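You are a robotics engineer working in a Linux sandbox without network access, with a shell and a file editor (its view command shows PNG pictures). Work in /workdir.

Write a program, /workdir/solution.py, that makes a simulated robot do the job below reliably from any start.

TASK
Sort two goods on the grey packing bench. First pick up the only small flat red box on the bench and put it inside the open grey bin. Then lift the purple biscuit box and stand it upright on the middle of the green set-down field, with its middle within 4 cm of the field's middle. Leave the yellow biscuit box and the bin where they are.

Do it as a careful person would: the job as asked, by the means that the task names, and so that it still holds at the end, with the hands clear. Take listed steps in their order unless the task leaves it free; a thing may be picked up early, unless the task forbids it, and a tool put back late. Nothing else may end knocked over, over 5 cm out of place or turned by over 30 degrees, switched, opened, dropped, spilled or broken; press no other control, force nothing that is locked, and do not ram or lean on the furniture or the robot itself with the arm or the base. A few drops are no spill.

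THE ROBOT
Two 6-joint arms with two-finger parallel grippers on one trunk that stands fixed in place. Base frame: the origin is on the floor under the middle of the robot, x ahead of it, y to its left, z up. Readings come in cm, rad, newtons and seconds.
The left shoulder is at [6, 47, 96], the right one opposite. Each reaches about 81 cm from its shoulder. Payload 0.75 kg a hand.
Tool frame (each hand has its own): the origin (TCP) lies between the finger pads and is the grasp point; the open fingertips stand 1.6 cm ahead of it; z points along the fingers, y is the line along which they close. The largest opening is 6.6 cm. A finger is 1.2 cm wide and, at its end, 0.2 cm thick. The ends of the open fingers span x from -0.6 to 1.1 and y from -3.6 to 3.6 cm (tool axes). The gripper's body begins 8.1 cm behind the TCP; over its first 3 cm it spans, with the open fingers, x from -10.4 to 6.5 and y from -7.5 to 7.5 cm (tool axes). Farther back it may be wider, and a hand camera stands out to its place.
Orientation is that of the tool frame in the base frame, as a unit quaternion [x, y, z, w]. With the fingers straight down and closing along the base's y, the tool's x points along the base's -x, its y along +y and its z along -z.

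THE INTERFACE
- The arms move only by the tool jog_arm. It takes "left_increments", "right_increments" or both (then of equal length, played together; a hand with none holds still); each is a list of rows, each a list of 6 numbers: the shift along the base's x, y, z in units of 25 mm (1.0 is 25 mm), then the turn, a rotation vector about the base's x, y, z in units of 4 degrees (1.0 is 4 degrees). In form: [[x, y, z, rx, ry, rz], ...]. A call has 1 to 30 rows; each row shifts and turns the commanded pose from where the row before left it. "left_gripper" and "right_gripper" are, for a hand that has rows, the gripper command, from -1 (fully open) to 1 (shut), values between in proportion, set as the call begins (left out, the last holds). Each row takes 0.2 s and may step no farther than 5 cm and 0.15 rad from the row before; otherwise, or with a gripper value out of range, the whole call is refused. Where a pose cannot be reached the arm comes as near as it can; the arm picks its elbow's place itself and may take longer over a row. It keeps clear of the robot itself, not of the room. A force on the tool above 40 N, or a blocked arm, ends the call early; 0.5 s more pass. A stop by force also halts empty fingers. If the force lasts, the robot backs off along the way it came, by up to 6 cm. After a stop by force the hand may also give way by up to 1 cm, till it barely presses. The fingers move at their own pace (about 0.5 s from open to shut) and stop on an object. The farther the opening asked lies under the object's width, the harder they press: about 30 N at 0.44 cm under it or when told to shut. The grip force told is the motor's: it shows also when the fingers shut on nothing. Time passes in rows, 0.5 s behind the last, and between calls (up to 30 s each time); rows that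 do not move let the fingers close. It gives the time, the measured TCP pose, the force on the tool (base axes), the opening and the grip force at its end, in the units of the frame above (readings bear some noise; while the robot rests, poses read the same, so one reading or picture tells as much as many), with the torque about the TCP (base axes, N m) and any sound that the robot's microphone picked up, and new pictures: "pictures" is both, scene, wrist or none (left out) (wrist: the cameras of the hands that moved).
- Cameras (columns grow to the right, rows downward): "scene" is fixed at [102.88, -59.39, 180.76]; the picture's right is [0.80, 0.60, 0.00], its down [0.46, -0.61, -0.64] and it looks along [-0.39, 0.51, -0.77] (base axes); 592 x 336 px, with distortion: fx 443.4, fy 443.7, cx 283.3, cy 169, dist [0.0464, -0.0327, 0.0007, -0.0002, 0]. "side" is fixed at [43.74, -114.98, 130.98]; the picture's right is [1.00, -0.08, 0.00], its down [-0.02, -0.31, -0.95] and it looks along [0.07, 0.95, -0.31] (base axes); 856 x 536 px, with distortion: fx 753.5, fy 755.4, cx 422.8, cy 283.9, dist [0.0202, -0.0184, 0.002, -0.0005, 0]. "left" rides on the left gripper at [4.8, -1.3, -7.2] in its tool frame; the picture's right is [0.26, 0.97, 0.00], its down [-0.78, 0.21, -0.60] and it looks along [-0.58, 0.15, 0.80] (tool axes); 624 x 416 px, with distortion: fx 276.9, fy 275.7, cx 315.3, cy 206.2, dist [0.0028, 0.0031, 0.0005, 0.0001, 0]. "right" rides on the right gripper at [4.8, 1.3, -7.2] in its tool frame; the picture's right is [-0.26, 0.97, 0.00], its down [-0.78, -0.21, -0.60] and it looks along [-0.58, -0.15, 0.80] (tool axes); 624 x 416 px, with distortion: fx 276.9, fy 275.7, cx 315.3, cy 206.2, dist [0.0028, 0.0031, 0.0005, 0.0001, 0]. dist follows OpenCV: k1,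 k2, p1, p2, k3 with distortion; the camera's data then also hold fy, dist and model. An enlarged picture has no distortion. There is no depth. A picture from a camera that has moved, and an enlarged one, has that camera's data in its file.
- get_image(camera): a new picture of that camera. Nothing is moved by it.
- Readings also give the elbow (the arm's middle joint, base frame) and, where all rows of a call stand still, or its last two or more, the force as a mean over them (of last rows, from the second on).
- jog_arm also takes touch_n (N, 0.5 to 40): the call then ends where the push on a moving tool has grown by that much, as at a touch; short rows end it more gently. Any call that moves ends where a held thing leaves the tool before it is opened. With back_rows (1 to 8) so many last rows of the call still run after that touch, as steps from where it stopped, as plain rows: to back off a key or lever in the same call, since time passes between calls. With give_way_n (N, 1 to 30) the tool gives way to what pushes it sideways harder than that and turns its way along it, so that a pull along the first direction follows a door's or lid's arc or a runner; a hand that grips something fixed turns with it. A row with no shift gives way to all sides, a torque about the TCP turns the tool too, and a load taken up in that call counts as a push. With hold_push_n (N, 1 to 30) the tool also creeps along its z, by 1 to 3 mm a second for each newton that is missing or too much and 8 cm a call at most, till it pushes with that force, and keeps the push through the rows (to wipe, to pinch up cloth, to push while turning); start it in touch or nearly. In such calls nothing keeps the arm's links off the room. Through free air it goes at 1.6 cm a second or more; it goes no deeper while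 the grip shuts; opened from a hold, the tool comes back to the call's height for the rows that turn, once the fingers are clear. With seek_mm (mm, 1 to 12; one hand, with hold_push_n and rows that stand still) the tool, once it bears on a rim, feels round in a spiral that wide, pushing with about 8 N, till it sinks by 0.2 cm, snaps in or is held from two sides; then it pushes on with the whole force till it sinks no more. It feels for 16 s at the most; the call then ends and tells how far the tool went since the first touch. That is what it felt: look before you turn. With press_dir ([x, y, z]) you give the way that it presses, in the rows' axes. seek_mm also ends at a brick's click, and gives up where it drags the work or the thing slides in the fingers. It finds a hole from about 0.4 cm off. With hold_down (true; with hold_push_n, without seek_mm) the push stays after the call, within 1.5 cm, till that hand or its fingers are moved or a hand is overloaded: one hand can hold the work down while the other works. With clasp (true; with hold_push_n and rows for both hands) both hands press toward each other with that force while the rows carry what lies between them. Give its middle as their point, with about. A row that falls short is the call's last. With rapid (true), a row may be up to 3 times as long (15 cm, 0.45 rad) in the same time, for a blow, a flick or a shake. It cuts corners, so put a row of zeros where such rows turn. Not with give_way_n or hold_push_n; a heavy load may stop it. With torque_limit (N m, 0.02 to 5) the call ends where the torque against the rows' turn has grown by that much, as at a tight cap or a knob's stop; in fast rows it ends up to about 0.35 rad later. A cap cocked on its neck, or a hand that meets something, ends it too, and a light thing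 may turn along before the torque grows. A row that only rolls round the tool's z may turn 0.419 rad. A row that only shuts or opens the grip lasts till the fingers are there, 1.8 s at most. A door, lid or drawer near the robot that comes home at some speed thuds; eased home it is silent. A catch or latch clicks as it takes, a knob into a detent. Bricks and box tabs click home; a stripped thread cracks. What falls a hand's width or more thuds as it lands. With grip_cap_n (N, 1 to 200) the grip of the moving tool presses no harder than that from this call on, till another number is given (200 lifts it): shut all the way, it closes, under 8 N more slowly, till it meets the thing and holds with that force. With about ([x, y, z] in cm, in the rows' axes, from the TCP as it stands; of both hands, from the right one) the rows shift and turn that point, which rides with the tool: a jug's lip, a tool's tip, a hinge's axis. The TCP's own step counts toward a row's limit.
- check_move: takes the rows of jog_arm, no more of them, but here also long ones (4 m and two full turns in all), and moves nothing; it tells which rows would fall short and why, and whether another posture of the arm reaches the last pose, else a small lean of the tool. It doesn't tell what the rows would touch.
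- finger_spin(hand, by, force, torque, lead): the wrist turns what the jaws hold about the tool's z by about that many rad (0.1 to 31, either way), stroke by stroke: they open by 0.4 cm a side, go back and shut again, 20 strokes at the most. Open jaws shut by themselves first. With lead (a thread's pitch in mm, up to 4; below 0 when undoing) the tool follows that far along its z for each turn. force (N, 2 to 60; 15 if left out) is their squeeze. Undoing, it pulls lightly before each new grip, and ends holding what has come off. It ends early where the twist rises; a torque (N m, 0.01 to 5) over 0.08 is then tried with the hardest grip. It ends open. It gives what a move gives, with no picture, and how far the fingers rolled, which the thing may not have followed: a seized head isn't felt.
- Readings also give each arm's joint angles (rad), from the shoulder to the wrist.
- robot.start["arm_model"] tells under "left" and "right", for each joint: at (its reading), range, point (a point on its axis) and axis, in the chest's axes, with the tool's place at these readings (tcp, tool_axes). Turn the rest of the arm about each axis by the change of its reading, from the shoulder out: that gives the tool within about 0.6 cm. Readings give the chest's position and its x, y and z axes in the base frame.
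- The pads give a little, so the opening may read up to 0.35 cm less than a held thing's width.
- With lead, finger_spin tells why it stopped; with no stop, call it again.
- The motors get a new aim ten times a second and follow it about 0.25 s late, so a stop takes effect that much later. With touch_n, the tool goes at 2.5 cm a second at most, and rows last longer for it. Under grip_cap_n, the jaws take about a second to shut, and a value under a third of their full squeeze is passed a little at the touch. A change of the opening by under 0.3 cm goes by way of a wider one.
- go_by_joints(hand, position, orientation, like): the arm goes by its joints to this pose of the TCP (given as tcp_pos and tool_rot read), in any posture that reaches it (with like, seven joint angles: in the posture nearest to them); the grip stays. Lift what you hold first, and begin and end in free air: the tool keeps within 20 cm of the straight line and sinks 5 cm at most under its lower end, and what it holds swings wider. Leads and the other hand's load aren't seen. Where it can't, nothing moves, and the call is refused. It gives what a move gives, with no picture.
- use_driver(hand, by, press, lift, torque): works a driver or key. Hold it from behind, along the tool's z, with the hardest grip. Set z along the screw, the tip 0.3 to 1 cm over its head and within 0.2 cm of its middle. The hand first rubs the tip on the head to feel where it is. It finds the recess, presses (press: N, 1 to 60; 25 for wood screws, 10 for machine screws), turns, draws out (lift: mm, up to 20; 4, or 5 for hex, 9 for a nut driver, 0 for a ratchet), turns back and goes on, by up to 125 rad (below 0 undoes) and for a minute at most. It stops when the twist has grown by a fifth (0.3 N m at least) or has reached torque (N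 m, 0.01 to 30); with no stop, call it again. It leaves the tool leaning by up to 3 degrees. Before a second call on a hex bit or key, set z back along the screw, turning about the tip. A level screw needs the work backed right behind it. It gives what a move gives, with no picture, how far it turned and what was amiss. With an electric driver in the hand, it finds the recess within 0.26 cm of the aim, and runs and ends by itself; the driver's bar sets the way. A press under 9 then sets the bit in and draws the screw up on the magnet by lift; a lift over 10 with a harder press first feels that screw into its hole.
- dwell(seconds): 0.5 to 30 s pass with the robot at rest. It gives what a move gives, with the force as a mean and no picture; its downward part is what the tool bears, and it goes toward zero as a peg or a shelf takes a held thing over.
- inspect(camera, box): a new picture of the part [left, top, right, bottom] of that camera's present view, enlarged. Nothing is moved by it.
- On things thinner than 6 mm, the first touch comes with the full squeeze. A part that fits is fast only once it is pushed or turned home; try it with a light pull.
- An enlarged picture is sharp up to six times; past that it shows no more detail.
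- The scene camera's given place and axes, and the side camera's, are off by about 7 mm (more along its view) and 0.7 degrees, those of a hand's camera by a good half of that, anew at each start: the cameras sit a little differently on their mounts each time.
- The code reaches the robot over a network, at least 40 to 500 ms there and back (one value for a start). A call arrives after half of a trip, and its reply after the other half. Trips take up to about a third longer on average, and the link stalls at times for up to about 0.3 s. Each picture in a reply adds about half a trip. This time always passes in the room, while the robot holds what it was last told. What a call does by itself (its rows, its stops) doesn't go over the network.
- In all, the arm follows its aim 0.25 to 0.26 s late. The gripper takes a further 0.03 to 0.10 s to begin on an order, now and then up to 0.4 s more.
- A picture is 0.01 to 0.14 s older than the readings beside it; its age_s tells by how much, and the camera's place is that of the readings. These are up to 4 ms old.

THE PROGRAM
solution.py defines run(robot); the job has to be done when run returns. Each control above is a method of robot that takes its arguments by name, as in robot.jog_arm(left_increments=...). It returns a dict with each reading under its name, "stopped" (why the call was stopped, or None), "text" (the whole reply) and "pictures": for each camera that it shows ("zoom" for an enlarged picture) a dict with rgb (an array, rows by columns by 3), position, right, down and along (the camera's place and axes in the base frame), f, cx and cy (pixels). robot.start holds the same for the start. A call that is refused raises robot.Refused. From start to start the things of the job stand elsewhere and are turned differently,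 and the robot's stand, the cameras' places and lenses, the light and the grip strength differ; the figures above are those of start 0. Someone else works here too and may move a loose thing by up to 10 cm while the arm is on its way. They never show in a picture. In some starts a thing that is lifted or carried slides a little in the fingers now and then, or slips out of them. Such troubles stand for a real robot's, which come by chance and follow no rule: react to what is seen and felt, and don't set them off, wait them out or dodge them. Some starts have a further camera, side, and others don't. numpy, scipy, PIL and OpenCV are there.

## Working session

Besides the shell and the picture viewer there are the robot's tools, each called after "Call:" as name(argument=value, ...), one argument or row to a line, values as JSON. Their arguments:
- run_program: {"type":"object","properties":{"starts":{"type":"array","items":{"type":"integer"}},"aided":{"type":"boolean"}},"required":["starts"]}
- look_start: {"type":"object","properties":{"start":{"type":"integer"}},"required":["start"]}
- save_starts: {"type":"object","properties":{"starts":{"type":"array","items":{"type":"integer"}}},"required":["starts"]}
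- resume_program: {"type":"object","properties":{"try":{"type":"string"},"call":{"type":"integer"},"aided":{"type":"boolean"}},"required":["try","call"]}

Start 0 reads:
time: 0.0
left_tcp_pos: [31.98, 15.29, 104.59]
left_tool_rot: [0.001, 1.0, 0.005, -0.002]
left_ft_force: [-0.2, -0.1, 0.2]
left_wrist_torque: [-0.01, -0.01, -0.03]
left_opening: 6.6
left_grip_force: 0.1
left_joint angles: [0.885, 0.18, 0.0, 1.388, -0.002, 1.587, 0.881]
left_elbow: [13.42, 37.99, 124.45]
right_tcp_pos: [32.49, -71.91, 103.29]
right_tool_rot: [0.001, 1.0, 0.012, -0.014]
right_ft_force: [0.6, -0.6, 0.1]
right_wrist_torque: [-0.01, 0.01, -0.01]
right_opening: 6.6
right_grip_force: 0.2
right_joint angles: [-0.752, 0.042, 0.0, 1.611, -0.002, 1.525, -0.752]
right_elbow: [11.38, -51.76, 125.75]
chest position: [-0.01, -0.01, 96.01]
chest axes: [[1.0, -0.0002, 0.0], [0.0002, 1.0, 0.0], [0.0, 0.0, 1.0]]
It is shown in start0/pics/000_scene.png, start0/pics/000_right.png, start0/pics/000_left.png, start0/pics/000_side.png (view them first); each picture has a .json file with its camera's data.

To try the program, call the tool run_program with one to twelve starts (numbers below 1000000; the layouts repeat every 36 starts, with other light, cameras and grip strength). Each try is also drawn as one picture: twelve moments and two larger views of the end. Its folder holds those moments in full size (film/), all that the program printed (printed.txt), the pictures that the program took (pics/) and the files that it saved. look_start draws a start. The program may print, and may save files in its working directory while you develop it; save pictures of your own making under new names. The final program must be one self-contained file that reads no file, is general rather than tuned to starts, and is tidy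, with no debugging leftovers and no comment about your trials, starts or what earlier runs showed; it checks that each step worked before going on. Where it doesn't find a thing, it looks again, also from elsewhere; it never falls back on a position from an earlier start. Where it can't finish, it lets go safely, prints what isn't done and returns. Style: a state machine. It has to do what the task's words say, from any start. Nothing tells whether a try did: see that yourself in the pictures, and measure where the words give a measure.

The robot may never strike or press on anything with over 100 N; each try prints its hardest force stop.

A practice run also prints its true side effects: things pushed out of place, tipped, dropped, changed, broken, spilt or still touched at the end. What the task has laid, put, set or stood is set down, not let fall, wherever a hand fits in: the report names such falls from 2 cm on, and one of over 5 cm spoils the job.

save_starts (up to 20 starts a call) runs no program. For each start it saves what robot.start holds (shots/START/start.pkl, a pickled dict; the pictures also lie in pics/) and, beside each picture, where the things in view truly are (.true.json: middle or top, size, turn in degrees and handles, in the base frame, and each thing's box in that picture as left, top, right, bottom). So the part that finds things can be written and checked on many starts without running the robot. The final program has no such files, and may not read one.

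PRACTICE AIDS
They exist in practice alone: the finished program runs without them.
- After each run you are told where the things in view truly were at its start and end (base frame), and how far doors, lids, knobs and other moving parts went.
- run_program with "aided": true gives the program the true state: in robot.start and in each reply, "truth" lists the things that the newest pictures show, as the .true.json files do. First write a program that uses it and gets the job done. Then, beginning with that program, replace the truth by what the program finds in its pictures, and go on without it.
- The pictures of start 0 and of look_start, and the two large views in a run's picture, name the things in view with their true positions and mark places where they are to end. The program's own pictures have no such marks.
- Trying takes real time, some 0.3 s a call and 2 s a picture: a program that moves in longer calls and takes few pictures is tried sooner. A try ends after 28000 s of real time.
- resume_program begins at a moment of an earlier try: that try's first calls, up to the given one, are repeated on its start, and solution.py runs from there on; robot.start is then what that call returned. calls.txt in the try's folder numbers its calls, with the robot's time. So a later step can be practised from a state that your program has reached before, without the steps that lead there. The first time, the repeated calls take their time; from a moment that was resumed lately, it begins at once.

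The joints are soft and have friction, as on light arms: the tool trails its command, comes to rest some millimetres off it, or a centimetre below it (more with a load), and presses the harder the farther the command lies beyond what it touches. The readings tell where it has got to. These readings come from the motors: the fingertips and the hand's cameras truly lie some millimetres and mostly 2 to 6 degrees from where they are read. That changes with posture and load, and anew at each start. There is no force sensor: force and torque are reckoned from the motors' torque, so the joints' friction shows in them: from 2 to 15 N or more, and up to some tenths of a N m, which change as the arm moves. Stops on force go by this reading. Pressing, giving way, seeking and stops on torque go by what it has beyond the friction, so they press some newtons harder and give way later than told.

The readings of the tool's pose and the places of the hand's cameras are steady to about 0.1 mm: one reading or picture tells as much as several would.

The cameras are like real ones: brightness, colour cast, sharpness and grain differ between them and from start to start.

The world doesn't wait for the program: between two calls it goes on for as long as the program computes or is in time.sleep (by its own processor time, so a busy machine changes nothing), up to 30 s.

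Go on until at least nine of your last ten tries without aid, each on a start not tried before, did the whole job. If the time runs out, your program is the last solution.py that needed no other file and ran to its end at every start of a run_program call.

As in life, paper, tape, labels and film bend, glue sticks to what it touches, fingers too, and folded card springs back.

```bash
cd /workdir; ls -laR . | head -50; cat start0/pics/*.json; nproc; python3 -c "import cv2,scipy,numpy;print(cv2.__version__,scipy.__version__,numpy.__version__)"; pip list 2>/dev/null
```

```text
.:
total 16
drwxr-xr-x  4 agent agent 4096 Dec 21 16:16 .
drwxr-xr-x 22 root  root  4096 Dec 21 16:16 ..
drwxr-xr-x  2 agent agent 4096 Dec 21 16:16 pics
drwxr-xr-x  3 agent agent 4096 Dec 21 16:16 start0

./pics:
total 8
drwxr-xr-x 2 agent agent 4096 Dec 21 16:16 .
drwxr-xr-x 4 agent agent 4096 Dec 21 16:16 ..

./start0:
total 12
drwxr-xr-x 3 agent agent 4096 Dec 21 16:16 .
drwxr-xr-x 4 agent agent 4096 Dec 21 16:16 ..
drwxr-xr-x 2 agent agent 4096 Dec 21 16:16 pics

./start0/pics:
total 1496
drwxr-xr-x 2 agent agent   4096 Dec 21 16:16 .
drwxr-xr-x 3 agent agent   4096 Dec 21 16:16 ..
-rw-r--r-- 1 agent agent    273 Jan  1  1970 000_left.json
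-rw-r--r-- 1 agent agent 324628 Jan  1  1970 000_left.png
-rw-r--r-- 1 agent agent    274 Jan  1  1970 000_right.json
-rw-r--r-- 1 agent agent 310129 Jan  1  1970 000_right.png
-rw-r--r-- 1 agent agent    276 Jan  1  1970 000_scene.json
-rw-r--r-- 1 agent agent 297390 Jan  1  1970 000_scene.png
-rw-r--r-- 1 agent agent    275 Jan  1  1970 000_side.json
-rw-r--r-- 1 agent agent 568942 Jan  1  1970 000_side.png
{"position": [27.16, 14.07, 111.85], "right": [-0.2538, 0.9671, 0.0115], "down": [0.7805, 0.1978, 0.5929], "along": [0.5713, 0.1594, -0.8052], "f": 276.9, "cx": 315.3, "cy": 206.2, "fy": 275.7, "dist": [0.0028, 0.0031, 0.0005, 0.0001, 0], "model": "radial", "age_s": 0.031}{"position": [27.9, -70.89, 110.66], "right": [0.2577, 0.9661, 0.0169], "down": [0.7921, -0.2212, 0.5689], "along": [0.5534, -0.1333, -0.8222], "f": 276.9, "cx": 315.3, "cy": 206.2, "fy": 275.7, "dist": [0.0028, 0.0031, 0.0005, 0.0001, 0], "model": "radial", "age_s": 0.045}{"position": [102.88, -59.39, 180.76], "right": [0.7971, 0.6039, 0.0], "down": [0.4643, -0.6129, -0.6394], "along": [-0.3861, 0.5096, -0.7689], "f": 443.4, "cx": 283.3, "cy": 169.0, "fy": 443.7, "dist": [0.0464, -0.0327, 0.0007, -0.0002, 0], "model": "radial", "age_s": 0.098}{"position": [43.74, -114.98, 130.98], "right": [0.9971, -0.0767, 0.0], "down": [-0.0237, -0.3083, -0.951], "along": [0.0729, 0.9482, -0.3092], "f": 753.5, "cx": 422.8, "cy": 283.9, "fy": 755.4, "dist": [0.0202, -0.0184, 0.002, -0.0005, 0], "model": "radial", "age_s": 0.068}2
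4.12.0 1.16.1 2.3.5
```

View /workdir/start0/pics/000_scene.png

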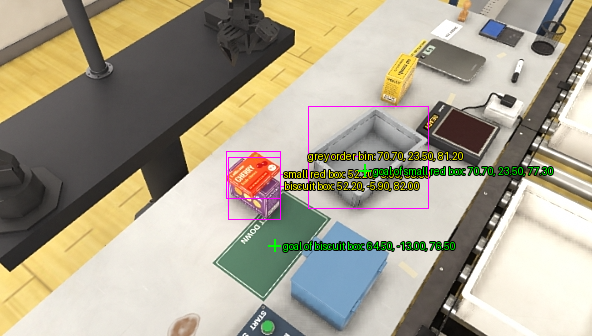

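View /workdir/start0/pics/000_right.png

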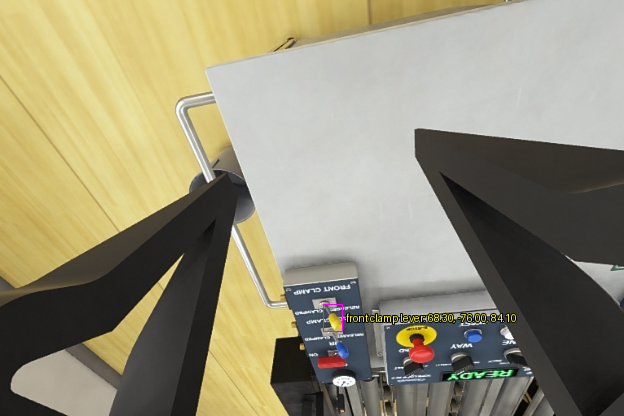

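View /workdir/start0/pics/000_left.png

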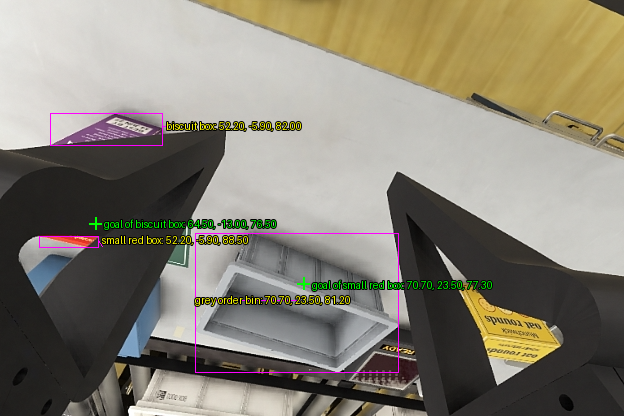

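View /workdir/start0/pics/000_side.png

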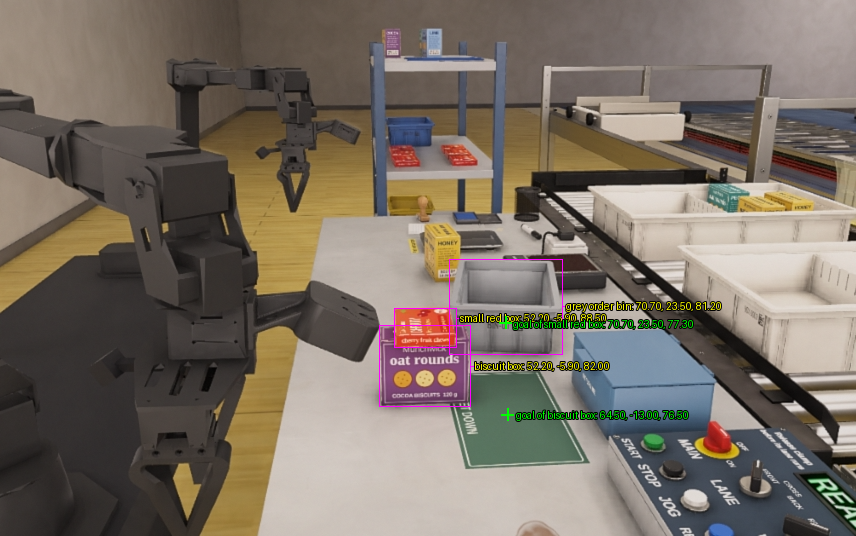

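Call:
save_starts(
  starts=[0,1,2,3,4,5,6,7,8,9,10,11,12,13,14,15,16,17,18,19],
)

```text
shots/0: start.pkl, pics/000_scene.true.json, pics/000_right.true.json, pics/000_left.true.json, pics/000_side.true.json
shots/1: start.pkl, pics/000_scene.true.json, pics/000_right.true.json, pics/000_left.true.json, pics/000_side.true.json
shots/2: start.pkl, pics/000_scene.true.json, pics/000_right.true.json, pics/000_left.true.json, pics/000_side.true.json
shots/3: start.pkl, pics/000_scene.true.json, pics/000_right.true.json, pics/000_left.true.json, pics/000_side.true.json
shots/4: start.pkl, pics/000_scene.true.json, pics/000_right.true.json, pics/000_left.true.json, pics/000_side.true.json
shots/5: start.pkl, pics/000_scene.true.json, pics/000_right.true.json, pics/000_left.true.json, pics/000_side.true.json
shots/6: start.pkl, pics/000_scene.true.json, pics/000_right.true.json, pics/000_left.true.json, pics/000_side.true.json
shots/7: start.pkl, pics/000_scene.true.json, pics/000_right.true.json, pics/000_left.true.json, pics/000_side.true.json
shots/8: start.pkl, pics/000_scene.true.json, pics/000_right.true.json, pics/000_left.true.json, pics/000_side.true.json
shots/9: start.pkl, pics/000_scene.true.json, pics/000_right.true.json, pics/000_left.true.json, pics/000_side.true.json
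shots/10: start.pkl, pics/000_scene.true.json, pics/000_right.true.json, pics/000_left.true.json, pics/000_side.true.json
shots/11: start.pkl, pics/000_scene.true.json, pics/000_right.true.json, pics/000_left.true.json, pics/000_side.true.json
shots/12: start.pkl, pics/000_scene.true.json, pics/000_right.true.json, pics/000_left.true.json, pics/000_side.true.json
shots/13: start.pkl, pics/000_scene.true.json, pics/000_right.true.json, pics/000_left.true.json, pics/000_side.true.json
shots/14: start.pkl, pics/000_scene.true.json, pics/000_right.true.json, pics/000_left.true.json, pics/000_side.true.json
shots/15: start.pkl, pics/000_scene.true.json, pics/000_right.true.json, pics/000_left.true.json, pics/000_side.true.json
shots/16: start.pkl, pics/000_scene.true.json, pics/000_right.true.json, pics/000_left.true.json, pics/000_side.true.json
shots/17: start.pkl, pics/000_scene.true.json, pics/000_right.true.json, pics/000_left.true.json, pics/000_side.true.json
shots/18: start.pkl, pics/000_scene.true.json, pics/000_right.true.json, pics/000_left.true.json, pics/000_side.true.json
shots/19: start.pkl, pics/000_scene.true.json, pics/000_right.true.json, pics/000_left.true.json, pics/000_side.true.json
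```

Call:
save_starts(
  starts=[20,21,22,23,24,25,26,27,28,29,30,31,32,33,34,35],
)

```text
shots/20: start.pkl, pics/000_scene.true.json, pics/000_right.true.json, pics/000_left.true.json, pics/000_side.true.json
shots/21: start.pkl, pics/000_scene.true.json, pics/000_right.true.json, pics/000_left.true.json, pics/000_side.true.json
shots/22: start.pkl, pics/000_scene.true.json, pics/000_right.true.json, pics/000_left.true.json, pics/000_side.true.json
shots/23: start.pkl, pics/000_scene.true.json, pics/000_right.true.json, pics/000_left.true.json, pics/000_side.true.json
shots/24: start.pkl, pics/000_scene.true.json, pics/000_right.true.json, pics/000_left.true.json, pics/000_side.true.json
shots/25: start.pkl, pics/000_scene.true.json, pics/000_right.true.json, pics/000_left.true.json, pics/000_side.true.json
shots/26: start.pkl, pics/000_scene.true.json, pics/000_right.true.json, pics/000_left.true.json, pics/000_side.true.json
shots/27: start.pkl, pics/000_scene.true.json, pics/000_right.true.json, pics/000_left.true.json, pics/000_side.true.json
shots/28: start.pkl, pics/000_scene.true.json, pics/000_right.true.json, pics/000_left.true.json, pics/000_side.true.json
shots/29: start.pkl, pics/000_scene.true.json, pics/000_right.true.json, pics/000_left.true.json, pics/000_side.true.json
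shots/30: start.pkl, pics/000_scene.true.json, pics/000_right.true.json, pics/000_left.true.json, pics/000_side.true.json
shots/31: start.pkl, pics/000_scene.true.json, pics/000_right.true.json, pics/000_left.true.json, pics/000_side.true.json
shots/32: start.pkl, pics/000_scene.true.json, pics/000_right.true.json, pics/000_left.true.json, pics/000_side.true.json
shots/33: start.pkl, pics/000_scene.true.json, pics/000_right.true.json, pics/000_left.true.json, pics/000_side.true.json
shots/34: start.pkl, pics/000_scene.true.json, pics/000_right.true.json, pics/000_left.true.json, pics/000_side.true.json
shots/35: start.pkl, pics/000_scene.true.json, pics/000_right.true.json, pics/000_left.true.json, pics/000_side.true.json
```

```bash
cd /workdir; ls shots/0/pics; cat shots/0/pics/*true.json; python3 -c "
import pickle
s=pickle.load(open('shots/0/start.pkl','rb'))
for k,v in s.items():
    if k=='pictures':
        for c,p in v.items(): print(c,{a:(b if a!='rgb' else b.shape) for a,b in p.items()})
    else: print(k,repr(v))
"
```

```text
000_left.json
000_left.png
000_left.true.json
000_right.json
000_right.png
000_right.true.json
000_scene.json
000_scene.png
000_scene.true.json
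000_side.json
000_side.png
000_side.true.json
{"time_s": 0.0, "things": [{"name": "small red box", "centre": [52.2, -5.9, 88.5], "size": [11.5, 9.0, 2.0], "yaw": 88.0, "tilt": 0, "foot_top_z": [87.5, 89.5], "box": [39, 236, 98, 247]}, {"name": "grey order bin", "centre": [70.7, 23.5, 81.2], "size": [20.0, 30.0, 9.5], "yaw": 169.0, "tilt": 0, "foot_top_z": [76.5, 86.0], "box": [195, 233, 398, 372]}, {"name": "biscuit box", "centre": [52.2, -5.9, 82.0], "size": [13.7, 6.0, 11.0], "yaw": -2.0, "tilt": 0, "foot_top_z": [76.5, 87.5], "box": [50, 113, 162, 145]}, {"name": "green set-down field", "top": [64.5, -13.0, 76.5], "size": [28.0, 16.0], "yaw": -90.0}, {"name": "front clamp lever", "centre": [68.3, -76.0, 84.1], "handles": [[68.3, -75.8, 84.5]], "moves": "turns", "axis": [1.0, 0.0, 0.0], "pivot": [68.3, -77.5, 80.8], "now": -25.0, "shut_open": [-25.0, 25.0]}]}{"time_s": 0.0, "things": [{"name": "small red box", "centre": [52.2, -5.9, 88.5], "size": [11.5, 9.0, 2.0], "yaw": 88.0, "tilt": 0, "foot_top_z": [87.5, 89.5]}, {"name": "grey order bin", "centre": [70.7, 23.5, 81.2], "size": [20.0, 30.0, 9.5], "yaw": 169.0, "tilt": 0, "foot_top_z": [76.5, 86.0]}, {"name": "biscuit box", "centre": [52.2, -5.9, 82.0], "size": [13.7, 6.0, 11.0], "yaw": -2.0, "tilt": 0, "foot_top_z": [76.5, 87.5]}, {"name": "green set-down field", "top": [64.5, -13.0, 76.5], "size": [28.0, 16.0], "yaw": -90.0}, {"name": "front clamp lever", "centre": [68.3, -76.0, 84.1], "handles": [[68.3, -75.8, 84.5]], "moves": "turns", "axis": [1.0, 0.0, 0.0], "pivot": [68.3, -77.5, 80.8], "now": -25.0, "shut_open": [-25.0, 25.0], "box": [323, 304, 342, 331]}]}{"time_s": 0.0, "things": [{"name": "small red box", "centre": [52.2, -5.9, 88.5], "size": [11.5, 9.0, 2.0], "yaw": 88.0, "tilt": 0, "foot_top_z": [87.5, 89.5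], "box": [226, 151, 280, 198]}, {"name": "grey order bin", "centre": [70.7, 23.5, 81.2], "size": [20.0, 30.0, 9.5], "yaw": 169.0, "tilt": 0, "foot_top_z": [76.5, 86.0], "box": [308, 106, 428, 208]}, {"name": "biscuit box", "centre": [52.2, -5.9, 82.0], "size": [13.7, 6.0, 11.0], "yaw": -2.0, "tilt": 0, "foot_top_z": [76.5, 87.5], "box": [228, 157, 280, 219]}, {"name": "green set-down field", "top": [64.5, -13.0, 76.5], "size": [28.0, 16.0], "yaw": -90.0}, {"name": "front clamp lever", "centre": [68.3, -76.0, 84.1], "handles": [[68.3, -75.8, 84.5]], "moves": "turns", "axis": [1.0, 0.0, 0.0], "pivot": [68.3, -77.5, 80.8], "now": -25.0, "shut_open": [-25.0, 25.0]}]}{"time_s": 0.0, "things": [{"name": "small red box", "centre": [52.2, -5.9, 88.5], "size": [11.5, 9.0, 2.0], "yaw": 88.0, "tilt": 0, "foot_top_z": [87.5, 89.5], "box": [394, 308, 456, 347]}, {"name": "grey order bin", "centre": [70.7, 23.5, 81.2], "size": [20.0, 30.0, 9.5], "yaw": 169.0, "tilt": 0, "foot_top_z": [76.5, 86.0], "box": [449, 259, 562, 354]}, {"name": "biscuit box", "centre": [52.2, -5.9, 82.0], "size": [13.7, 6.0, 11.0], "yaw": -2.0, "tilt": 0, "foot_top_z": [76.5, 87.5], "box": [379, 325, 470, 406]}, {"name": "green set-down field", "top": [64.5, -13.0, 76.5], "size": [28.0, 16.0], "yaw": -90.0}, {"name": "front clamp lever", "centre": [68.3, -76.0, 84.1], "handles": [[68.3, -75.8, 84.5]], "moves": "turns", "axis": [1.0, 0.0, 0.0], "pivot": [68.3, -77.5, 80.8], "now": -25.0, "shut_open": [-25.0, 25.0]}]}stopped None
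text 'time: 0.0\nleft_tcp_pos: [31.98, 15.29, 104.59]\nleft_tool_rot: [0.001, 1.0, 0.005, -0.002]\nleft_ft_force: [-0.2, -0.1, 0.2]\nleft_wrist_torque: [-0.01, -0.01, -0.03]\nleft_opening: 6.6\nleft_grip_force: 0.1\nleft_joint angles: [0.885, 0.18, 0.0, 1.388, -0.002, 1.587, 0.881]\nleft_elbow: [13.42, 37.99, 124.45]\nright_tcp_pos: [32.49, -71.91, 103.29]\nright_tool_rot: [0.001, 1.0, 0.012, -0.014]\nright_ft_force: [0.6, -0.6, 0.1]\nright_wrist_torque: [-0.01, 0.01, -0.01]\nright_opening: 6.6\nright_grip_force: 0.2\nright_joint angles: [-0.752, 0.042, 0.0, 1.611, -0.002, 1.525, -0.752]\nright_elbow: [11.38, -51.76, 125.75]\nchest position: [-0.01, -0.01, 96.01]\nchest axes: [[1.0, -0.0002, 0.0], [0.0002, 1.0, 0.0], [0.0, 0.0, 1.0]]'
time 0.0
left_tcp_pos [31.98, 15.29, 104.59]
left_tool_rot [0.001, 1.0, 0.005, -0.002]
left_ft_force [-0.2, -0.1, 0.2]
left_wrist_torque [-0.01, -0.01, -0.03]
left_opening 6.6
left_grip_force 0.1
left_joint angles [0.885, 0.18, 0.0, 1.388, -0.002, 1.587, 0.881]
left_elbow [13.42, 37.99, 124.45]
right_tcp_pos [32.49, -71.91, 103.29]
right_tool_rot [0.001, 1.0, 0.012, -0.014]
right_ft_force [0.6, -0.6, 0.1]
right_wrist_torque [-0.01, 0.01, -0.01]
right_opening 6.6
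right_grip_force 0.2
right_joint angles [-0.752, 0.042, 0.0, 1.611, -0.002, 1.525, -0.752]
right_elbow [11.38, -51.76, 125.75]
chest position [-0.01, -0.01, 96.01]
chest axes [[1.0, -0.0002, 0.0], [0.0002, 1.0, 0.0], [0.0, 0.0, 1.0]]
scene {'position': array([102.88, -59.39, 180.76]), 'right': array([0.7971, 0.6039, 0.    ]), 'down': array([ 0.4643, -0.6129, -0.6394]), 'along': array([-0.3861,  0.5096, -0.7689]), 'f': 443.4, 'cx': 283.3, 'cy': 169.0, 'fy': 443.7, 'dist': array([ 0.0464, -0.0327,  0.0007, -0.0002,  0.    ]), 'model': 'radial', 'age_s': 0.098, 'rgb': (336, 592, 3)}
right {'position': array([ 27.9 , -70.89, 110.66]), 'right': array([0.2577, 0.9661, 0.0169]), 'down': array([ 0.7921, -0.2212,  0.5689]), 'along': array([ 0.5534, -0.1333, -0.8222]), 'f': 276.9, 'cx': 315.3, 'cy': 206.2, 'fy': 275.7, 'dist': array([0.0028, 0.0031, 0.0005, 0.0001, 0.    ]), 'model': 'radial', 'age_s': 0.045, 'rgb': (416, 624, 3)}
left {'position': array([ 27.16,  14.07, 111.85]), 'right': array([-0.2538,  0.9671,  0.0115]), 'down': array([0.7805, 0.1978, 0.5929]), 'along': array([ 0.5713,  0.1594, -0.8052]), 'f': 276.9, 'cx': 315.3, 'cy': 206.2, 'fy': 275.7, 'dist': array([0.0028, 0.0031, 0.0005, 0.0001, 0.    ]), 'model': 'radial', 'age_s': 0.031, 'rgb': (416, 624, 3)}
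side {'position': array([  43.74, -114.98,  130.98]), 'right': array([ 0.9971, -0.0767,  0.    ]), 'down': array([-0.0237, -0.3083, -0.951 ]), 'along': array([ 0.0729,  0.9482, -0.3092]), 'f': 753.5, 'cx': 422.8, 'cy': 283.9, 'fy': 755.4, 'dist': array([ 0.0202, -0.0184,  0.002 , -0.0005,  0.    ]), 'model': 'radial', 'age_s': 0.068, 'rgb': (536, 856, 3)}
arm_model {'left': {'at': [0.88471, 0.17925, 0.0, 1.38789, -0.00122, 1.58685, 0.88209], 'range': [[-3.05433, 3.05433], [-1.81514, 1.22173], [0.0, 0.0], [0.03491, 3.10669], [-3.05433, 3.05433], [-1.8326, 2.19911], [-3.05433, 3.05433]], 'point': [[6.0, 47.0, -4.81], [6.0, 47.0, 0.0], [6.0, 47.0, 0.0], [13.1, 38.33, 28.46], [25.77, 22.86, 28.53], [32.11, 15.12, 28.57], [32.03, 15.22, 18.1]], 'axis': [[0.0, 0.0, -1.0], [0.7737, 0.6335, 0.0], [0.0, 0.0, 0.0], [0.7737, 0.6335, 0.0], [-0.6335, 0.7737, -0.0038], [0.7737, 0.6335, 0.0012], [0.0068, -0.0102, 0.9999]], 'slides': [False, False, False, False, False, False, False], 'tcp': [31.98, 15.32, 8.6], 'tool_axes': [[-1.0, 0.0018, 0.0061], [0.0019, 0.9999, 0.0102], [-0.006, 0.0102, -0.9999]]}, 'right': {'at': [-0.75294, 0.04241, 0.0, 1.61094, -0.00122, 1.52629, -0.75241], 'range': [[-3.05433, 3.05433], [-1.81514, 1.22173], [0.0, 0.0], [0.03491, 3.10669], [-3.05433, 3.05433], [-1.8326, 2.19911], [-3.05433, 3.05433]], 'point': [[6.0, -47.0, -4.81], [6.0, -47.0, 0.0], [6.0, -47.0, 0.0], [11.27, -51.94, 29.72], [25.81, -65.57, 28.07], [33.08, -72.38, 27.25], [32.78, -72.12, 16.78]], 'axis': [[0.0, 0.0, 1.0], [0.6838, 0.7296, 0.0], [0.0, 0.0, 0.0], [0.6838, 0.7296, 0.0], [0.7272, -0.6815, -0.0824], [0.6838, 0.7297, -0.0013], [-0.0285, 0.025, -0.9993]], 'slides': [False, False, False, False, False, False, False], 'tcp': [32.52, -71.88, 7.29], 'tool_axes': [[-0.9996, 0.0009, 0.0278],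 [0.0016, 0.9997, 0.025], [-0.0277, 0.025, -0.9993]]}}
```

```bash
cd /workdir; cat > tab.py <<'E'
import pickle,json,numpy as np,cv2
for i in range(36):
    s=pickle.load(open(f'shots/{i}/start.pkl','rb'))
    t=json.load(open(f'shots/{i}/pics/000_scene.true.json'))['things']
    print(i,list(s['pictures']),s['left_tcp_pos'],s['right_tcp_pos'],s['chest position'],s['arm_model']['left']['point'][1],s['pictures']['scene']['position'],s['pictures']['scene']['rgb'].shape,s['pictures']['scene']['f'])
    for o in t:
        if 'lever' in o['name']: continue
        print('    ',o['name'],o.get('centre',o.get('top')),o.get('size'),o.get('yaw'),o.get('tilt'),o.get('box'))
E
python3 tab.py
python3 - <<'E'
import pickle,numpy as np,cv2
for k in range(4):
    ims=[]
    for i in range(9*k,9*k+9):
        s=pickle.load(open(f'/workdir/shots/{i}/start.pkl','rb'))
        im=cv2.resize(s['pictures']['scene']['rgb'][:,:,::-1],(640,380)).copy()
        cv2.putText(im,str(i),(5,25),0,1,(0,0,255),2)
        ims.append(im)
    cv2.imwrite(f'/tmp/m{k}.png',np.vstack([np.hstack(ims[j*3:j*3+3]) for j in range(3)]))
E
```

```text
0 ['scene', 'right', 'left', 'side'] [31.98, 15.29, 104.59] [32.49, -71.91, 103.29] [-0.01, -0.01, 96.01] [6.0, 47.0, 0.0] [102.88 -59.39 180.76] (336, 592, 3) 443.4
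     small red box [52.2, -5.9, 88.5] [11.5, 9.0, 2.0] 88.0 0 [226, 151, 280, 198]
     grey order bin [70.7, 23.5, 81.2] [20.0, 30.0, 9.5] 169.0 0 [308, 106, 428, 208]
     biscuit box [52.2, -5.9, 82.0] [13.7, 6.0, 11.0] -2.0 0 [228, 157, 280, 219]
     green set-down field [64.5, -13.0, 76.5] [28.0, 16.0] -90.0 None None
1 ['scene', 'right', 'left', 'side'] [28.52, 5.34, 104.42] [33.24, -25.44, 109.46] [-0.01, 0.0, 95.99] [6.0, 47.0, 0.0] [ 86.13  44.21 156.78] (336, 592, 3) 456.1
     small red box [47.1, -20.8, 88.5] [11.5, 9.0, 2.0] -131.0 0 [191, 150, 237, 192]
     grey order bin [47.9, 9.3, 81.2] [20.0, 30.0, 9.5] 175.0 0 [221, 196, 402, 343]
     biscuit box [47.1, -20.8, 82.0] [13.7, 6.0, 11.0] 139.0 0 [183, 165, 249, 216]
     green set-down field [59.5, -18.0, 76.5] [28.0, 16.0] -90.0 None None
2 ['scene', 'right', 'left', 'side'] [28.92, 2.06, 104.46] [34.41, -23.8, 107.23] [0.01, 0.01, 96.0] [6.0, 47.0, 0.0] [ 67.41 -68.75 154.66] (336, 592, 3) 346.2
     small red box [34.0, -23.2, 88.5] [11.5, 9.0, 2.0] 163.0 0 [197, 167, 256, 216]
     grey order bin [65.3, 8.1, 81.2] [20.0, 30.0, 9.5] 88.0 0 [316, 117, 435, 205]
     biscuit box [34.0, -23.2, 82.0] [13.7, 6.0, 11.0] 73.0 0 [199, 172, 257, 242]
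     green set-down field [64.5, -18.0, 76.5] [28.0, 16.0] -90.0 None None
3 ['scene', 'right', 'left', 'side'] [27.34, 9.81, 107.06] [32.51, -14.01, 104.67] [0.01, 0.01, 95.99] [6.0, 47.0, 0.0] [100.04  41.47 162.51] (336, 592, 3) 456.1
     small red box [48.0, -2.4, 88.5] [11.5, 9.0, 2.0] -81.0 0 [224, 174, 290, 223]
     grey order bin [49.9, 22.5, 81.2] [20.0, 30.0, 9.5] 27.0 0 [269, 219, 432, 337]
     biscuit box [48.0, -2.4, 82.0] [13.7, 6.0, 11.0] -171.0 0 [231, 177, 283, 256]
     green set-down field [59.5, -23.0, 76.5] [28.0, 16.0] -90.0 None None
4 ['scene', 'right', 'left', 'side'] [28.81, 3.59, 107.35] [31.82, -27.15, 113.82] [-0.01, 0.0, 96.02] [6.0, 47.0, 0.0] [108.57  -5.22 159.76] (336, 592, 3) 407.4
     small red box [33.8, -18.0, 88.5] [11.5, 9.0, 2.0] -41.0 0 [213, 133, 271, 178]
     grey order bin [42.3, 13.2, 81.2] [20.0, 30.0, 9.5] 162.0 0 [297, 150, 437, 256]
     biscuit box [33.8, -18.0, 82.0] [13.7, 6.0, 11.0] -131.0 0 [216, 141, 271, 206]
     green set-down field [59.5, -23.0, 76.5] [28.0, 16.0] -90.0 None None
5 ['scene', 'right', 'left', 'side'] [28.92, 1.85, 104.45] [29.99, -29.2, 117.69] [-0.0, -0.01, 96.02] [6.0, 47.0, 0.0] [ 79.57  83.09 171.17] (336, 592, 3) 456.1
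     small red box [48.1, -28.8, 88.5] [11.5, 9.0, 2.0] -44.0 0 [266, 132, 312, 161]
     grey order bin [64.8, 9.9, 81.2] [20.0, 30.0, 9.5] -114.0 0 [196, 219, 331, 312]
     biscuit box [48.1, -28.8, 82.0] [13.7, 6.0, 11.0] -134.0 0 [270, 152, 307, 190]
     green set-down field [59.5, -18.0, 76.5] [28.0, 16.0] -90.0 None None
6 ['scene', 'right', 'left', 'side'] [28.45, 5.65, 104.49] [45.19, -39.25, 104.67] [0.01, -0.02, 96.0] [6.0, 47.0, 0.0] [ -4.78 -41.84 166.85] (336, 592, 3) 456.1
     small red box [27.2, -20.0, 88.5] [11.5, 9.0, 2.0] -114.0 0 [301, 217, 368, 288]
     grey order bin [34.5, 16.1, 81.2] [20.0, 30.0, 9.5] 85.0 0 [172, 80, 324, 202]
     biscuit box [27.2, -20.0, 82.0] [13.7, 6.0, 11.0] 156.0 0 [292, 231, 372, 298]
     green set-down field [54.5, -13.0, 76.5] [28.0, 16.0] -90.0 None None
     stop button [69.0, -40.0, 82.9] None None None None
     start button [69.0, -33.8, 82.9] None None None [509, 191, 521, 200]
     jog button [69.0, -46.2, 82.9] None None None None
     reset button [69.0, -52.4, 82.9] None None None None
     emergency stop knob [69.0, -62.2, 84.8] None None None None
     lane selector [77.0, -44.0, 83.2] None None None [577, 193, 588, 212]
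     main switch [77.0, -34.6, 83.2] None None None None
     direction selector [77.0, -53.9, 83.2] None None None None
     shipping box lid [74.2, -13.0, 85.3] None None None [403, 82, 512, 162]
7 ['scene', 'right', 'left', 'side'] [31.2, 16.79, 106.82] [34.01, -9.8, 104.55] [-0.0, 0.0, 96.0] [6.0, 47.0, 0.0] [ 68.58  87.21 155.76] (336, 592, 3) 410.0
     small red box [41.6, -2.9, 88.5] [11.5, 9.0, 2.0] 41.0 0 [239, 107, 288, 142]
     grey order bin [53.7, 37.9, 81.2] [20.0, 30.0, 9.5] -18.0 0 [215, 201, 325, 343]
     biscuit box [41.6, -2.9, 82.0] [13.7, 6.0, 11.0] -49.0 0 [238, 115, 291, 170]
     green set-down field [59.5, -13.0, 76.5] [28.0, 16.0] -90.0 None None
8 ['scene', 'right', 'left', 'side'] [29.05, 0.65, 104.38] [27.85, -21.91, 115.21] [0.01, 0.02, 95.99] [6.0, 47.0, 0.0] [102.77  24.3  150.87] (336, 592, 3) 456.1
     small red box [34.1, -24.7, 88.5] [11.5, 9.0, 2.0] -175.0 0 [189, 133, 248, 177]
     grey order bin [47.6, 10.8, 81.2] [20.0, 30.0, 9.5] -3.0 0 [251, 197, 443, 344]
     biscuit box [34.1, -24.7, 82.0] [13.7, 6.0, 11.0] 95.0 0 [188, 144, 254, 208]
     green set-down field [59.5, -13.0, 76.5] [28.0, 16.0] -90.0 None None
9 ['scene', 'right', 'left', 'side'] [31.08, 17.06, 107.2] [32.03, -15.08, 104.65] [-0.02, -0.01, 96.02] [6.0, 47.0, 0.0] [ 74.11 -47.12 167.72] (336, 592, 3) 315.7
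     small red box [52.3, -1.3, 88.5] [11.5, 9.0, 2.0] 59.0 0 [277, 151, 324, 191]
     grey order bin [51.6, 25.1, 81.2] [20.0, 30.0, 9.5] 120.0 0 [292, 96, 384, 154]
     biscuit box [52.3, -1.3, 82.0] [13.7, 6.0, 11.0] -31.0 0 [281, 152, 320, 210]
     green set-down field [59.5, -18.0, 76.5] [28.0, 16.0] -90.0 None None
10 ['scene', 'right', 'left', 'side'] [28.8, 3.31, 104.37] [35.98, -26.59, 104.72] [-0.0, 0.0, 96.01] [6.0, 47.0, 0.0] [ 82.01  31.91 167.9 ] (336, 592, 3) 456.1
     small red box [38.0, -22.4, 88.5] [11.5, 9.0, 2.0] -47.0 0 [251, 107, 307, 148]
     grey order bin [61.7, 2.4, 81.2] [20.0, 30.0, 9.5] 17.0 0 [166, 198, 354, 343]
     biscuit box [38.0, -22.4, 82.0] [13.7, 6.0, 11.0] -137.0 0 [261, 108, 296, 183]
     green set-down field [64.5, -23.0, 76.5] [28.0, 16.0] -90.0 None None
11 ['scene', 'right', 'left', 'side'] [34.05, 9.74, 104.46] [32.21, -14.61, 104.64] [0.0, 0.0, 96.0] [6.0, 47.0, 0.0] [ 93.64   0.41 163.51] (336, 592, 3) 389.6
     small red box [29.3, -6.7, 88.5] [11.5, 9.0, 2.0] -11.0 0 [248, 142, 293, 186]
     grey order bin [36.1, 16.2, 81.2] [20.0, 30.0, 9.5] 92.0 0 [319, 149, 414, 263]
     biscuit box [29.3, -6.7, 82.0] [13.7, 6.0, 11.0] -101.0 0 [243, 152, 300, 204]
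     green set-down field [54.5, -13.0, 76.5] [28.0, 16.0] -90.0 None None
12 ['scene', 'right', 'left', 'side'] [28.57, 5.08, 104.52] [31.63, -15.95, 107.5] [0.0, 0.02, 96.0] [6.0, 47.0, 0.0] [ 91.55 100.06 167.21] (336, 592, 3) 456.1
     small red box [37.3, -16.2, 88.5] [11.5, 9.0, 2.0] -69.0 0 [282, 128, 326, 156]
     grey order bin [59.1, 19.4, 81.2] [20.0, 30.0, 9.5] -19.0 0 [243, 196, 331, 303]
     biscuit box [37.3, -16.2, 82.0] [13.7, 6.0, 11.0] -159.0 0 [282, 146, 324, 183]
     green set-down field [64.5, -18.0, 76.5] [28.0, 16.0] -90.0 None None
13 ['scene', 'right', 'left', 'side'] [29.96, 18.92, 113.51] [28.11, -6.95, 104.54] [0.01, 0.01, 96.0] [6.0, 47.0, 0.0] [ 87.65 -50.38 160.38] (336, 592, 3) 309.5
     small red box [29.3, 5.2, 88.5] [11.5, 9.0, 2.0] 70.0 0 [261, 120, 302, 150]
     grey order bin [40.0, 29.8, 81.2] [20.0, 30.0, 9.5] 42.0 0 [322, 97, 382, 167]
     biscuit box [29.3, 5.2, 82.0] [13.7, 6.0, 11.0] -20.0 0 [266, 123, 297, 174]
     green set-down field [54.5, -23.0, 76.5] [28.0, 16.0] -90.0 None None
14 ['scene', 'right', 'left', 'side'] [27.2, 10.13, 108.35] [32.65, -13.69, 104.59] [0.01, -0.0, 95.99] [6.0, 47.0, 0.0] [ 95.44  50.58 169.59] (336, 592, 3) 456.1
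     small red box [45.9, -7.6, 88.5] [11.5, 9.0, 2.0] 133.0 0 [224, 146, 273, 178]
     grey order bin [57.3, 29.4, 81.2] [20.0, 30.0, 9.5] 137.0 0 [283, 230, 400, 343]
     biscuit box [45.9, -7.6, 82.0] [13.7, 6.0, 11.0] 43.0 0 [236, 145, 264, 214]
     green set-down field [64.5, -23.0, 76.5] [28.0, 16.0] -90.0 None None
15 ['scene', 'right', 'left', 'side'] [31.11, 16.93, 104.65] [26.47, -11.89, 109.58] [0.02, -0.0, 96.01] [6.0, 47.0, 0.0] [120.1  -15.99 150.08] (336, 592, 3) 375.0
     small red box [41.7, -8.0, 88.5] [11.5, 9.0, 2.0] -176.0 0 [223, 158, 267, 196]
     grey order bin [44.3, 33.6, 81.2] [20.0, 30.0, 9.5] -131.0 0 [340, 133, 437, 229]
     biscuit box [41.7, -8.0, 82.0] [13.7, 6.0, 11.0] 94.0 0 [218, 167, 273, 221]
     green set-down field [59.5, -18.0, 76.5] [28.0, 16.0] -90.0 None None
16 ['scene', 'right', 'left', 'side'] [27.46, 9.43, 106.76] [30.57, -17.87, 107.45] [0.0, -0.01, 95.97] [6.0, 47.0, 0.0] [ 93.92 -89.51 165.22] (336, 592, 3) 442.8
     small red box [27.7, -13.3, 88.5] [11.5, 9.0, 2.0] 30.0 0 [223, 157, 268, 182]
     grey order bin [44.8, 26.2, 81.2] [20.0, 30.0, 9.5] -135.0 0 [321, 107, 407, 182]
     biscuit box [27.7, -13.3, 82.0] [13.7, 6.0, 11.0] -60.0 0 [232, 181, 261, 216]
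     green set-down field [54.5, -18.0, 76.5] [28.0, 16.0] -90.0 None None
17 ['scene', 'right', 'left', 'side'] [32.63, 13.88, 104.6] [31.45, -16.26, 104.7] [0.02, 0.0, 96.0] [6.0, 47.0, 0.0] [ 90.31  44.33 162.76] (336, 592, 3) 456.1
     small red box [37.9, -5.8, 88.5] [11.5, 9.0, 2.0] 117.0 0 [246, 143, 306, 186]
     grey order bin [51.4, 21.6, 81.2] [20.0, 30.0, 9.5] -74.0 0 [251, 209, 409, 343]
     biscuit box [37.9, -5.8, 82.0] [13.7, 6.0, 11.0] 27.0 0 [255, 145, 297, 222]
     green set-down field [59.5, -18.0, 76.5] [28.0, 16.0] -90.0 None None
18 ['scene', 'right', 'left', 'side'] [34.13, 9.43, 104.54] [29.38, -74.92, 103.5] [-0.0, -0.0, 96.01] [6.0, 47.0, 0.0] [136.95 -34.03 156.43] (336, 592, 3) 456.1
     small red box [53.1, -15.7, 88.5] [11.5, 9.0, 2.0] -17.0 0 [282, 174, 325, 213]
     grey order bin [51.5, 26.2, 81.2] [20.0, 30.0, 9.5] -145.0 0 [397, 146, 528, 251]
     biscuit box [53.1, -15.7, 82.0] [13.7, 6.0, 11.0] -107.0 0 [274, 186, 333, 241]
     green set-down field [64.5, -23.0, 76.5] [28.0, 16.0] -90.0 None None
19 ['scene', 'right', 'left', 'side'] [29.0, 0.44, 104.43] [31.01, -28.11, 113.95] [0.0, 0.01, 95.99] [6.0, 47.0, 0.0] [110.07 -14.39 149.92] (336, 592, 3) 372.9
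     small red box [31.1, -30.8, 88.5] [11.5, 9.0, 2.0] 119.0 0 [165, 136, 221, 174]
     grey order bin [45.2, 10.6, 81.2] [20.0, 30.0, 9.5] 17.0 0 [288, 150, 433, 253]
     biscuit box [31.1, -30.8, 82.0] [13.7, 6.0, 11.0] 29.0 0 [179, 162, 220, 206]
     green set-down field [59.5, -18.0, 76.5] [28.0, 16.0] -90.0 None None
20 ['scene', 'right', 'left', 'side'] [28.79, 3.39, 104.52] [35.11, -32.97, 106.85] [0.0, -0.01, 96.0] [6.0, 47.0, 0.0] [104.51  33.45 146.11] (336, 592, 3) 450.2
     small red box [35.2, -27.0, 88.5] [11.5, 9.0, 2.0] -99.0 0 [193, 122, 253, 160]
     grey order bin [59.3, 7.7, 81.2] [20.0, 30.0, 9.5] -120.0 0 [197, 211, 397, 343]
     biscuit box [35.2, -27.0, 82.0] [13.7, 6.0, 11.0] 171.0 0 [195, 132, 253, 196]
     green set-down field [59.5, -23.0, 76.5] [28.0, 16.0] -90.0 None None
21 ['scene', 'right', 'left', 'side'] [34.33, 8.72, 104.46] [39.42, -24.69, 104.63] [0.0, -0.01, 95.99] [6.0, 47.0, 0.0] [115.79  41.46 143.96] (336, 592, 3) 456.1
     small red box [45.9, -18.4, 88.5] [11.5, 9.0, 2.0] -63.0 0 [144, 157, 203, 187]
     grey order bin [46.4, 31.0, 81.2] [20.0, 30.0, 9.5] -87.0 0 [313, 192, 453, 344]
     biscuit box [45.9, -18.4, 82.0] [13.7, 6.0, 11.0] -153.0 0 [157, 186, 197, 232]
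     green set-down field [59.5, -18.0, 76.5] [28.0, 16.0] -90.0 None None
     start button [74.0, -38.8, 82.9] None None None [0, 233, 14, 243]
     shipping box lid [79.2, -18.0, 85.3] None None None [-23, 238, 135, 334]
22 ['scene', 'right', 'left', 'side'] [28.36, 6.23, 107.2] [31.15, -16.91, 111.18] [0.0, 0.01, 96.01] [6.0, 47.0, 0.0] [ 86.4  -44.63 162.09] (336, 592, 3) 316.4
     small red box [48.4, -13.8, 88.5] [11.5, 9.0, 2.0] 42.0 0 [239, 178, 282, 210]
     grey order bin [57.3, 21.0, 81.2] [20.0, 30.0, 9.5] 144.0 0 [307, 122, 416, 193]
     biscuit box [48.4, -13.8, 82.0] [13.7, 6.0, 11.0] -48.0 0 [249, 177, 274, 236]
     green set-down field [64.5, -13.0, 76.5] [28.0, 16.0] -90.0 None None
23 ['scene', 'right', 'left', 'side'] [26.5, 11.82, 109.5] [33.49, -11.53, 104.56] [0.01, -0.0, 95.98] [6.0, 47.0, 0.0] [103.8   26.8  170.12] (336, 592, 3) 456.1
     small red box [47.1, -2.8, 88.5] [11.5, 9.0, 2.0] -58.0 0 [222, 171, 279, 216]
     grey order bin [45.7, 28.1, 81.2] [20.0, 30.0, 9.5] 152.0 0 [305, 174, 470, 324]
     biscuit box [47.1, -2.8, 82.0] [13.7, 6.0, 11.0] -148.0 0 [233, 171, 270, 249]
     green set-down field [59.5, -23.0, 76.5] [28.0, 16.0] -90.0 None None
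24 ['scene', 'right', 'left', 'side'] [33.68, 10.96, 104.58] [30.24, -18.39, 111.89] [-0.0, -0.01, 96.01] [6.0, 47.0, 0.0] [ 98.07  84.49 174.67] (336, 592, 3) 456.1
     small red box [40.7, -8.8, 88.5] [11.5, 9.0, 2.0] 122.0 0 [251, 156, 297, 186]
     grey order bin [45.2, 17.3, 81.2] [20.0, 30.0, 9.5] -160.0 0 [247, 193, 380, 302]
     biscuit box [40.7, -8.8, 82.0] [13.7, 6.0, 11.0] 33.0 0 [256, 176, 292, 213]
     green set-down field [59.5, -18.0, 76.5] [28.0, 16.0] -90.0 None None
25 ['scene', 'right', 'left', 'side'] [32.64, 13.75, 104.6] [30.61, -17.8, 107.34] [-0.0, -0.01, 96.01] [6.0, 47.0, 0.0] [ 29.75  72.   139.22] (336, 592, 3) 442.3
     small red box [54.8, -5.0, 88.5] [11.5, 9.0, 2.0] 90.0 0 [234, 141, 290, 181]
     grey order bin [56.4, 15.9, 81.2] [20.0, 30.0, 9.5] -105.0 0 [120, 181, 318, 330]
     biscuit box [54.8, -5.0, 82.0] [13.7, 6.0, 11.0] 0.0 0 [228, 153, 297, 216]
     green set-down field [64.5, -18.0, 76.5] [28.0, 16.0] -90.0 None None
26 ['scene', 'right', 'left', 'side'] [27.83, 8.4, 109.68] [30.56, -17.94, 108.41] [0.0, 0.02, 95.99] [6.0, 47.0, 0.0] [114.   -19.61 155.44] (336, 592, 3) 351.3
     small red box [43.4, -12.1, 88.5] [11.5, 9.0, 2.0] -51.0 0 [218, 147, 269, 187]
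     grey order bin [49.2, 18.2, 81.2] [20.0, 30.0, 9.5] 59.0 0 [306, 131, 391, 230]
     biscuit box [43.4, -12.1, 82.0] [13.7, 6.0, 11.0] -142.0 0 [219, 154, 271, 211]
     green set-down field [64.5, -18.0, 76.5] [28.0, 16.0] -90.0 None None
27 ['scene', 'right', 'left', 'side'] [34.19, 9.31, 104.5] [34.94, -23.07, 108.73] [0.0, 0.01, 96.0] [6.0, 47.0, 0.0] [ 66.18  58.22 165.01] (336, 592, 3) 376.2
     small red box [51.9, -17.0, 88.5] [11.5, 9.0, 2.0] 102.0 0 [220, 102, 267, 142]
     grey order bin [62.3, 22.4, 81.2] [20.0, 30.0, 9.5] -6.0 0 [194, 197, 303, 343]
     biscuit box [51.9, -17.0, 82.0] [13.7, 6.0, 11.0] 12.0 0 [218, 110, 270, 164]
     green set-down field [59.5, -13.0, 76.5] [28.0, 16.0] -90.0 None None
28 ['scene', 'right', 'left', 'side'] [28.95, 2.2, 104.41] [43.38, -32.48, 104.6] [-0.0, 0.01, 95.98] [6.0, 47.0, 0.0] [105.42 -10.63 162.64] (336, 592, 3) 355.9
     small red box [35.9, -24.6, 88.5] [11.5, 9.0, 2.0] 161.0 0 [176, 131, 222, 170]
     grey order bin [63.4, 15.2, 81.2] [20.0, 30.0, 9.5] -139.0 0 [294, 170, 427, 302]
     biscuit box [35.9, -24.6, 82.0] [13.7, 6.0, 11.0] 71.0 0 [173, 141, 231, 187]
     green set-down field [59.5, -18.0, 76.5] [28.0, 16.0] -90.0 None None
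     start button [74.0, -38.8, 82.9] None None None [130, 294, 141, 306]
     stop button [74.0, -45.0, 82.9] None None None [100, 298, 112, 310]
     jog button [74.0, -51.2, 82.9] None None None [69, 301, 83, 314]
     shipping box lid [79.2, -18.0, 85.3] None None None [181, 266, 282, 344]
29 ['scene', 'right', 'left', 'side'] [28.49, 5.37, 104.48] [37.89, -28.11, 106.84] [0.01, 0.03, 96.0] [6.0, 47.0, 0.0] [ 69.99  63.69 155.2 ] (336, 592, 3) 456.1
     small red box [38.8, -13.7, 88.5] [11.5, 9.0, 2.0] 122.0 0 [222, 136, 285, 178]
     grey order bin [44.1, 19.7, 81.2] [20.0, 30.0, 9.5] 97.0 0 [206, 212, 402, 343]
     biscuit box [38.8, -13.7, 82.0] [13.7, 6.0, 11.0] 32.0 0 [227, 141, 281, 215]
     green set-down field [59.5, -23.0, 76.5] [28.0, 16.0] -90.0 None None
30 ['scene', 'right', 'left', 'side'] [32.26, 14.61, 104.66] [32.46, -14.16, 104.59] [0.0, 0.02, 96.01] [6.0, 47.0, 0.0] [ 84.76  -5.36 171.48] (336, 592, 3) 355.9
     small red box [25.0, -7.0, 88.5] [11.5, 9.0, 2.0] 153.0 0 [240, 128, 286, 172]
     grey order bin [34.9, 17.0, 81.2] [20.0, 30.0, 9.5] -99.0 0 [314, 134, 393, 239]
     biscuit box [25.0, -7.0, 82.0] [13.7, 6.0, 11.0] 63.0 0 [238, 138, 290, 186]
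     green set-down field [54.5, -13.0, 76.5] [28.0, 16.0] -90.0 None None
31 ['scene', 'right', 'left', 'side'] [32.76, 13.48, 104.62] [27.52, -9.19, 107.82] [-0.0, 0.0, 95.99] [6.0, 47.0, 0.0] [103.56  46.9  158.52] (336, 592, 3) 456.1
     small red box [53.1, 0.1, 88.5] [11.5, 9.0, 2.0] 68.0 0 [197, 194, 261, 250]
     grey order bin [41.6, 28.2, 81.2] [20.0, 30.0, 9.5] -48.0 0 [311, 195, 448, 340]
     biscuit box [53.1, 0.1, 82.0] [13.7, 6.0, 11.0] -22.0 0 [193, 203, 265, 280]
     green set-down field [59.5, -18.0, 76.5] [28.0, 16.0] -90.0 None None
32 ['scene', 'right', 'left', 'side'] [28.5, 5.61, 107.67] [28.56, -20.96, 114.52] [0.01, -0.01, 96.01] [6.0, 47.0, 0.0] [ 94.33 -22.44 170.18] (336, 592, 3) 326.6
     small red box [36.3, -13.1, 88.5] [11.5, 9.0, 2.0] -114.0 0 [230, 138, 272, 167]
     grey order bin [46.1, 13.2, 81.2] [20.0, 30.0, 9.5] 77.0 0 [304, 119, 387, 214]
     biscuit box [36.3, -13.1, 82.0] [13.7, 6.0, 11.0] 156.0 0 [239, 136, 264, 192]
     green set-down field [64.5, -18.0, 76.5] [28.0, 16.0] -90.0 None None
33 ['scene', 'right', 'left', 'side'] [28.75, 3.74, 104.41] [35.55, -22.01, 104.7] [0.01, -0.0, 96.0] [6.0, 47.0, 0.0] [112.65  31.05 158.33] (336, 592, 3) 456.1
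     small red box [40.3, -19.1, 88.5] [11.5, 9.0, 2.0] 87.0 0 [173, 160, 233, 199]
     grey order bin [45.9, 21.4, 81.2] [20.0, 30.0, 9.5] 157.0 0 [277, 195, 444, 339]
     biscuit box [40.3, -19.1, 82.0] [13.7, 6.0, 11.0] -3.0 0 [178, 164, 232, 235]
     green set-down field [64.5, -23.0, 76.5] [28.0, 16.0] -90.0 None None
34 ['scene', 'right', 'left', 'side'] [28.85, 3.09, 104.46] [35.76, -41.34, 112.01] [0.01, -0.01, 96.0] [6.0, 47.0, 0.0] [ 92.59 -24.78 160.7 ] (336, 592, 3) 371.3
     small red box [33.3, -31.0, 88.5] [11.5, 9.0, 2.0] -88.0 0 [187, 151, 240, 192]
     grey order bin [48.0, 9.4, 81.2] [20.0, 30.0, 9.5] -24.0 0 [321, 157, 459, 260]
     biscuit box [33.3, -31.0, 82.0] [13.7, 6.0, 11.0] -178.0 0 [199, 152, 235, 222]
     green set-down field [54.5, -18.0, 76.5] [28.0, 16.0] -90.0 None None
     start button [69.0, -38.8, 82.9] None None None [184, 330, 198, 344]
     stop button [69.0, -45.0, 82.9] None None None [152, 337, 165, 344]
35 ['scene', 'right', 'left', 'side'] [32.41, 14.27, 104.57] [30.4, -18.16, 110.64] [-0.0, -0.0, 96.0] [6.0, 47.0, 0.0] [113.8    2.51 193.59] (336, 592, 3) 456.1
     small red box [33.9, -5.7, 88.5] [11.5, 9.0, 2.0] -26.0 0 [245, 147, 292, 190]
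     grey order bin [39.0, 16.4, 81.2] [20.0, 30.0, 9.5] 77.0 0 [299, 144, 389, 253]
     biscuit box [33.9, -5.7, 82.0] [13.7, 6.0, 11.0] -116.0 0 [243, 154, 295, 207]
     green set-down field [54.5, -13.0, 76.5] [28.0, 16.0] -90.0 None None
```

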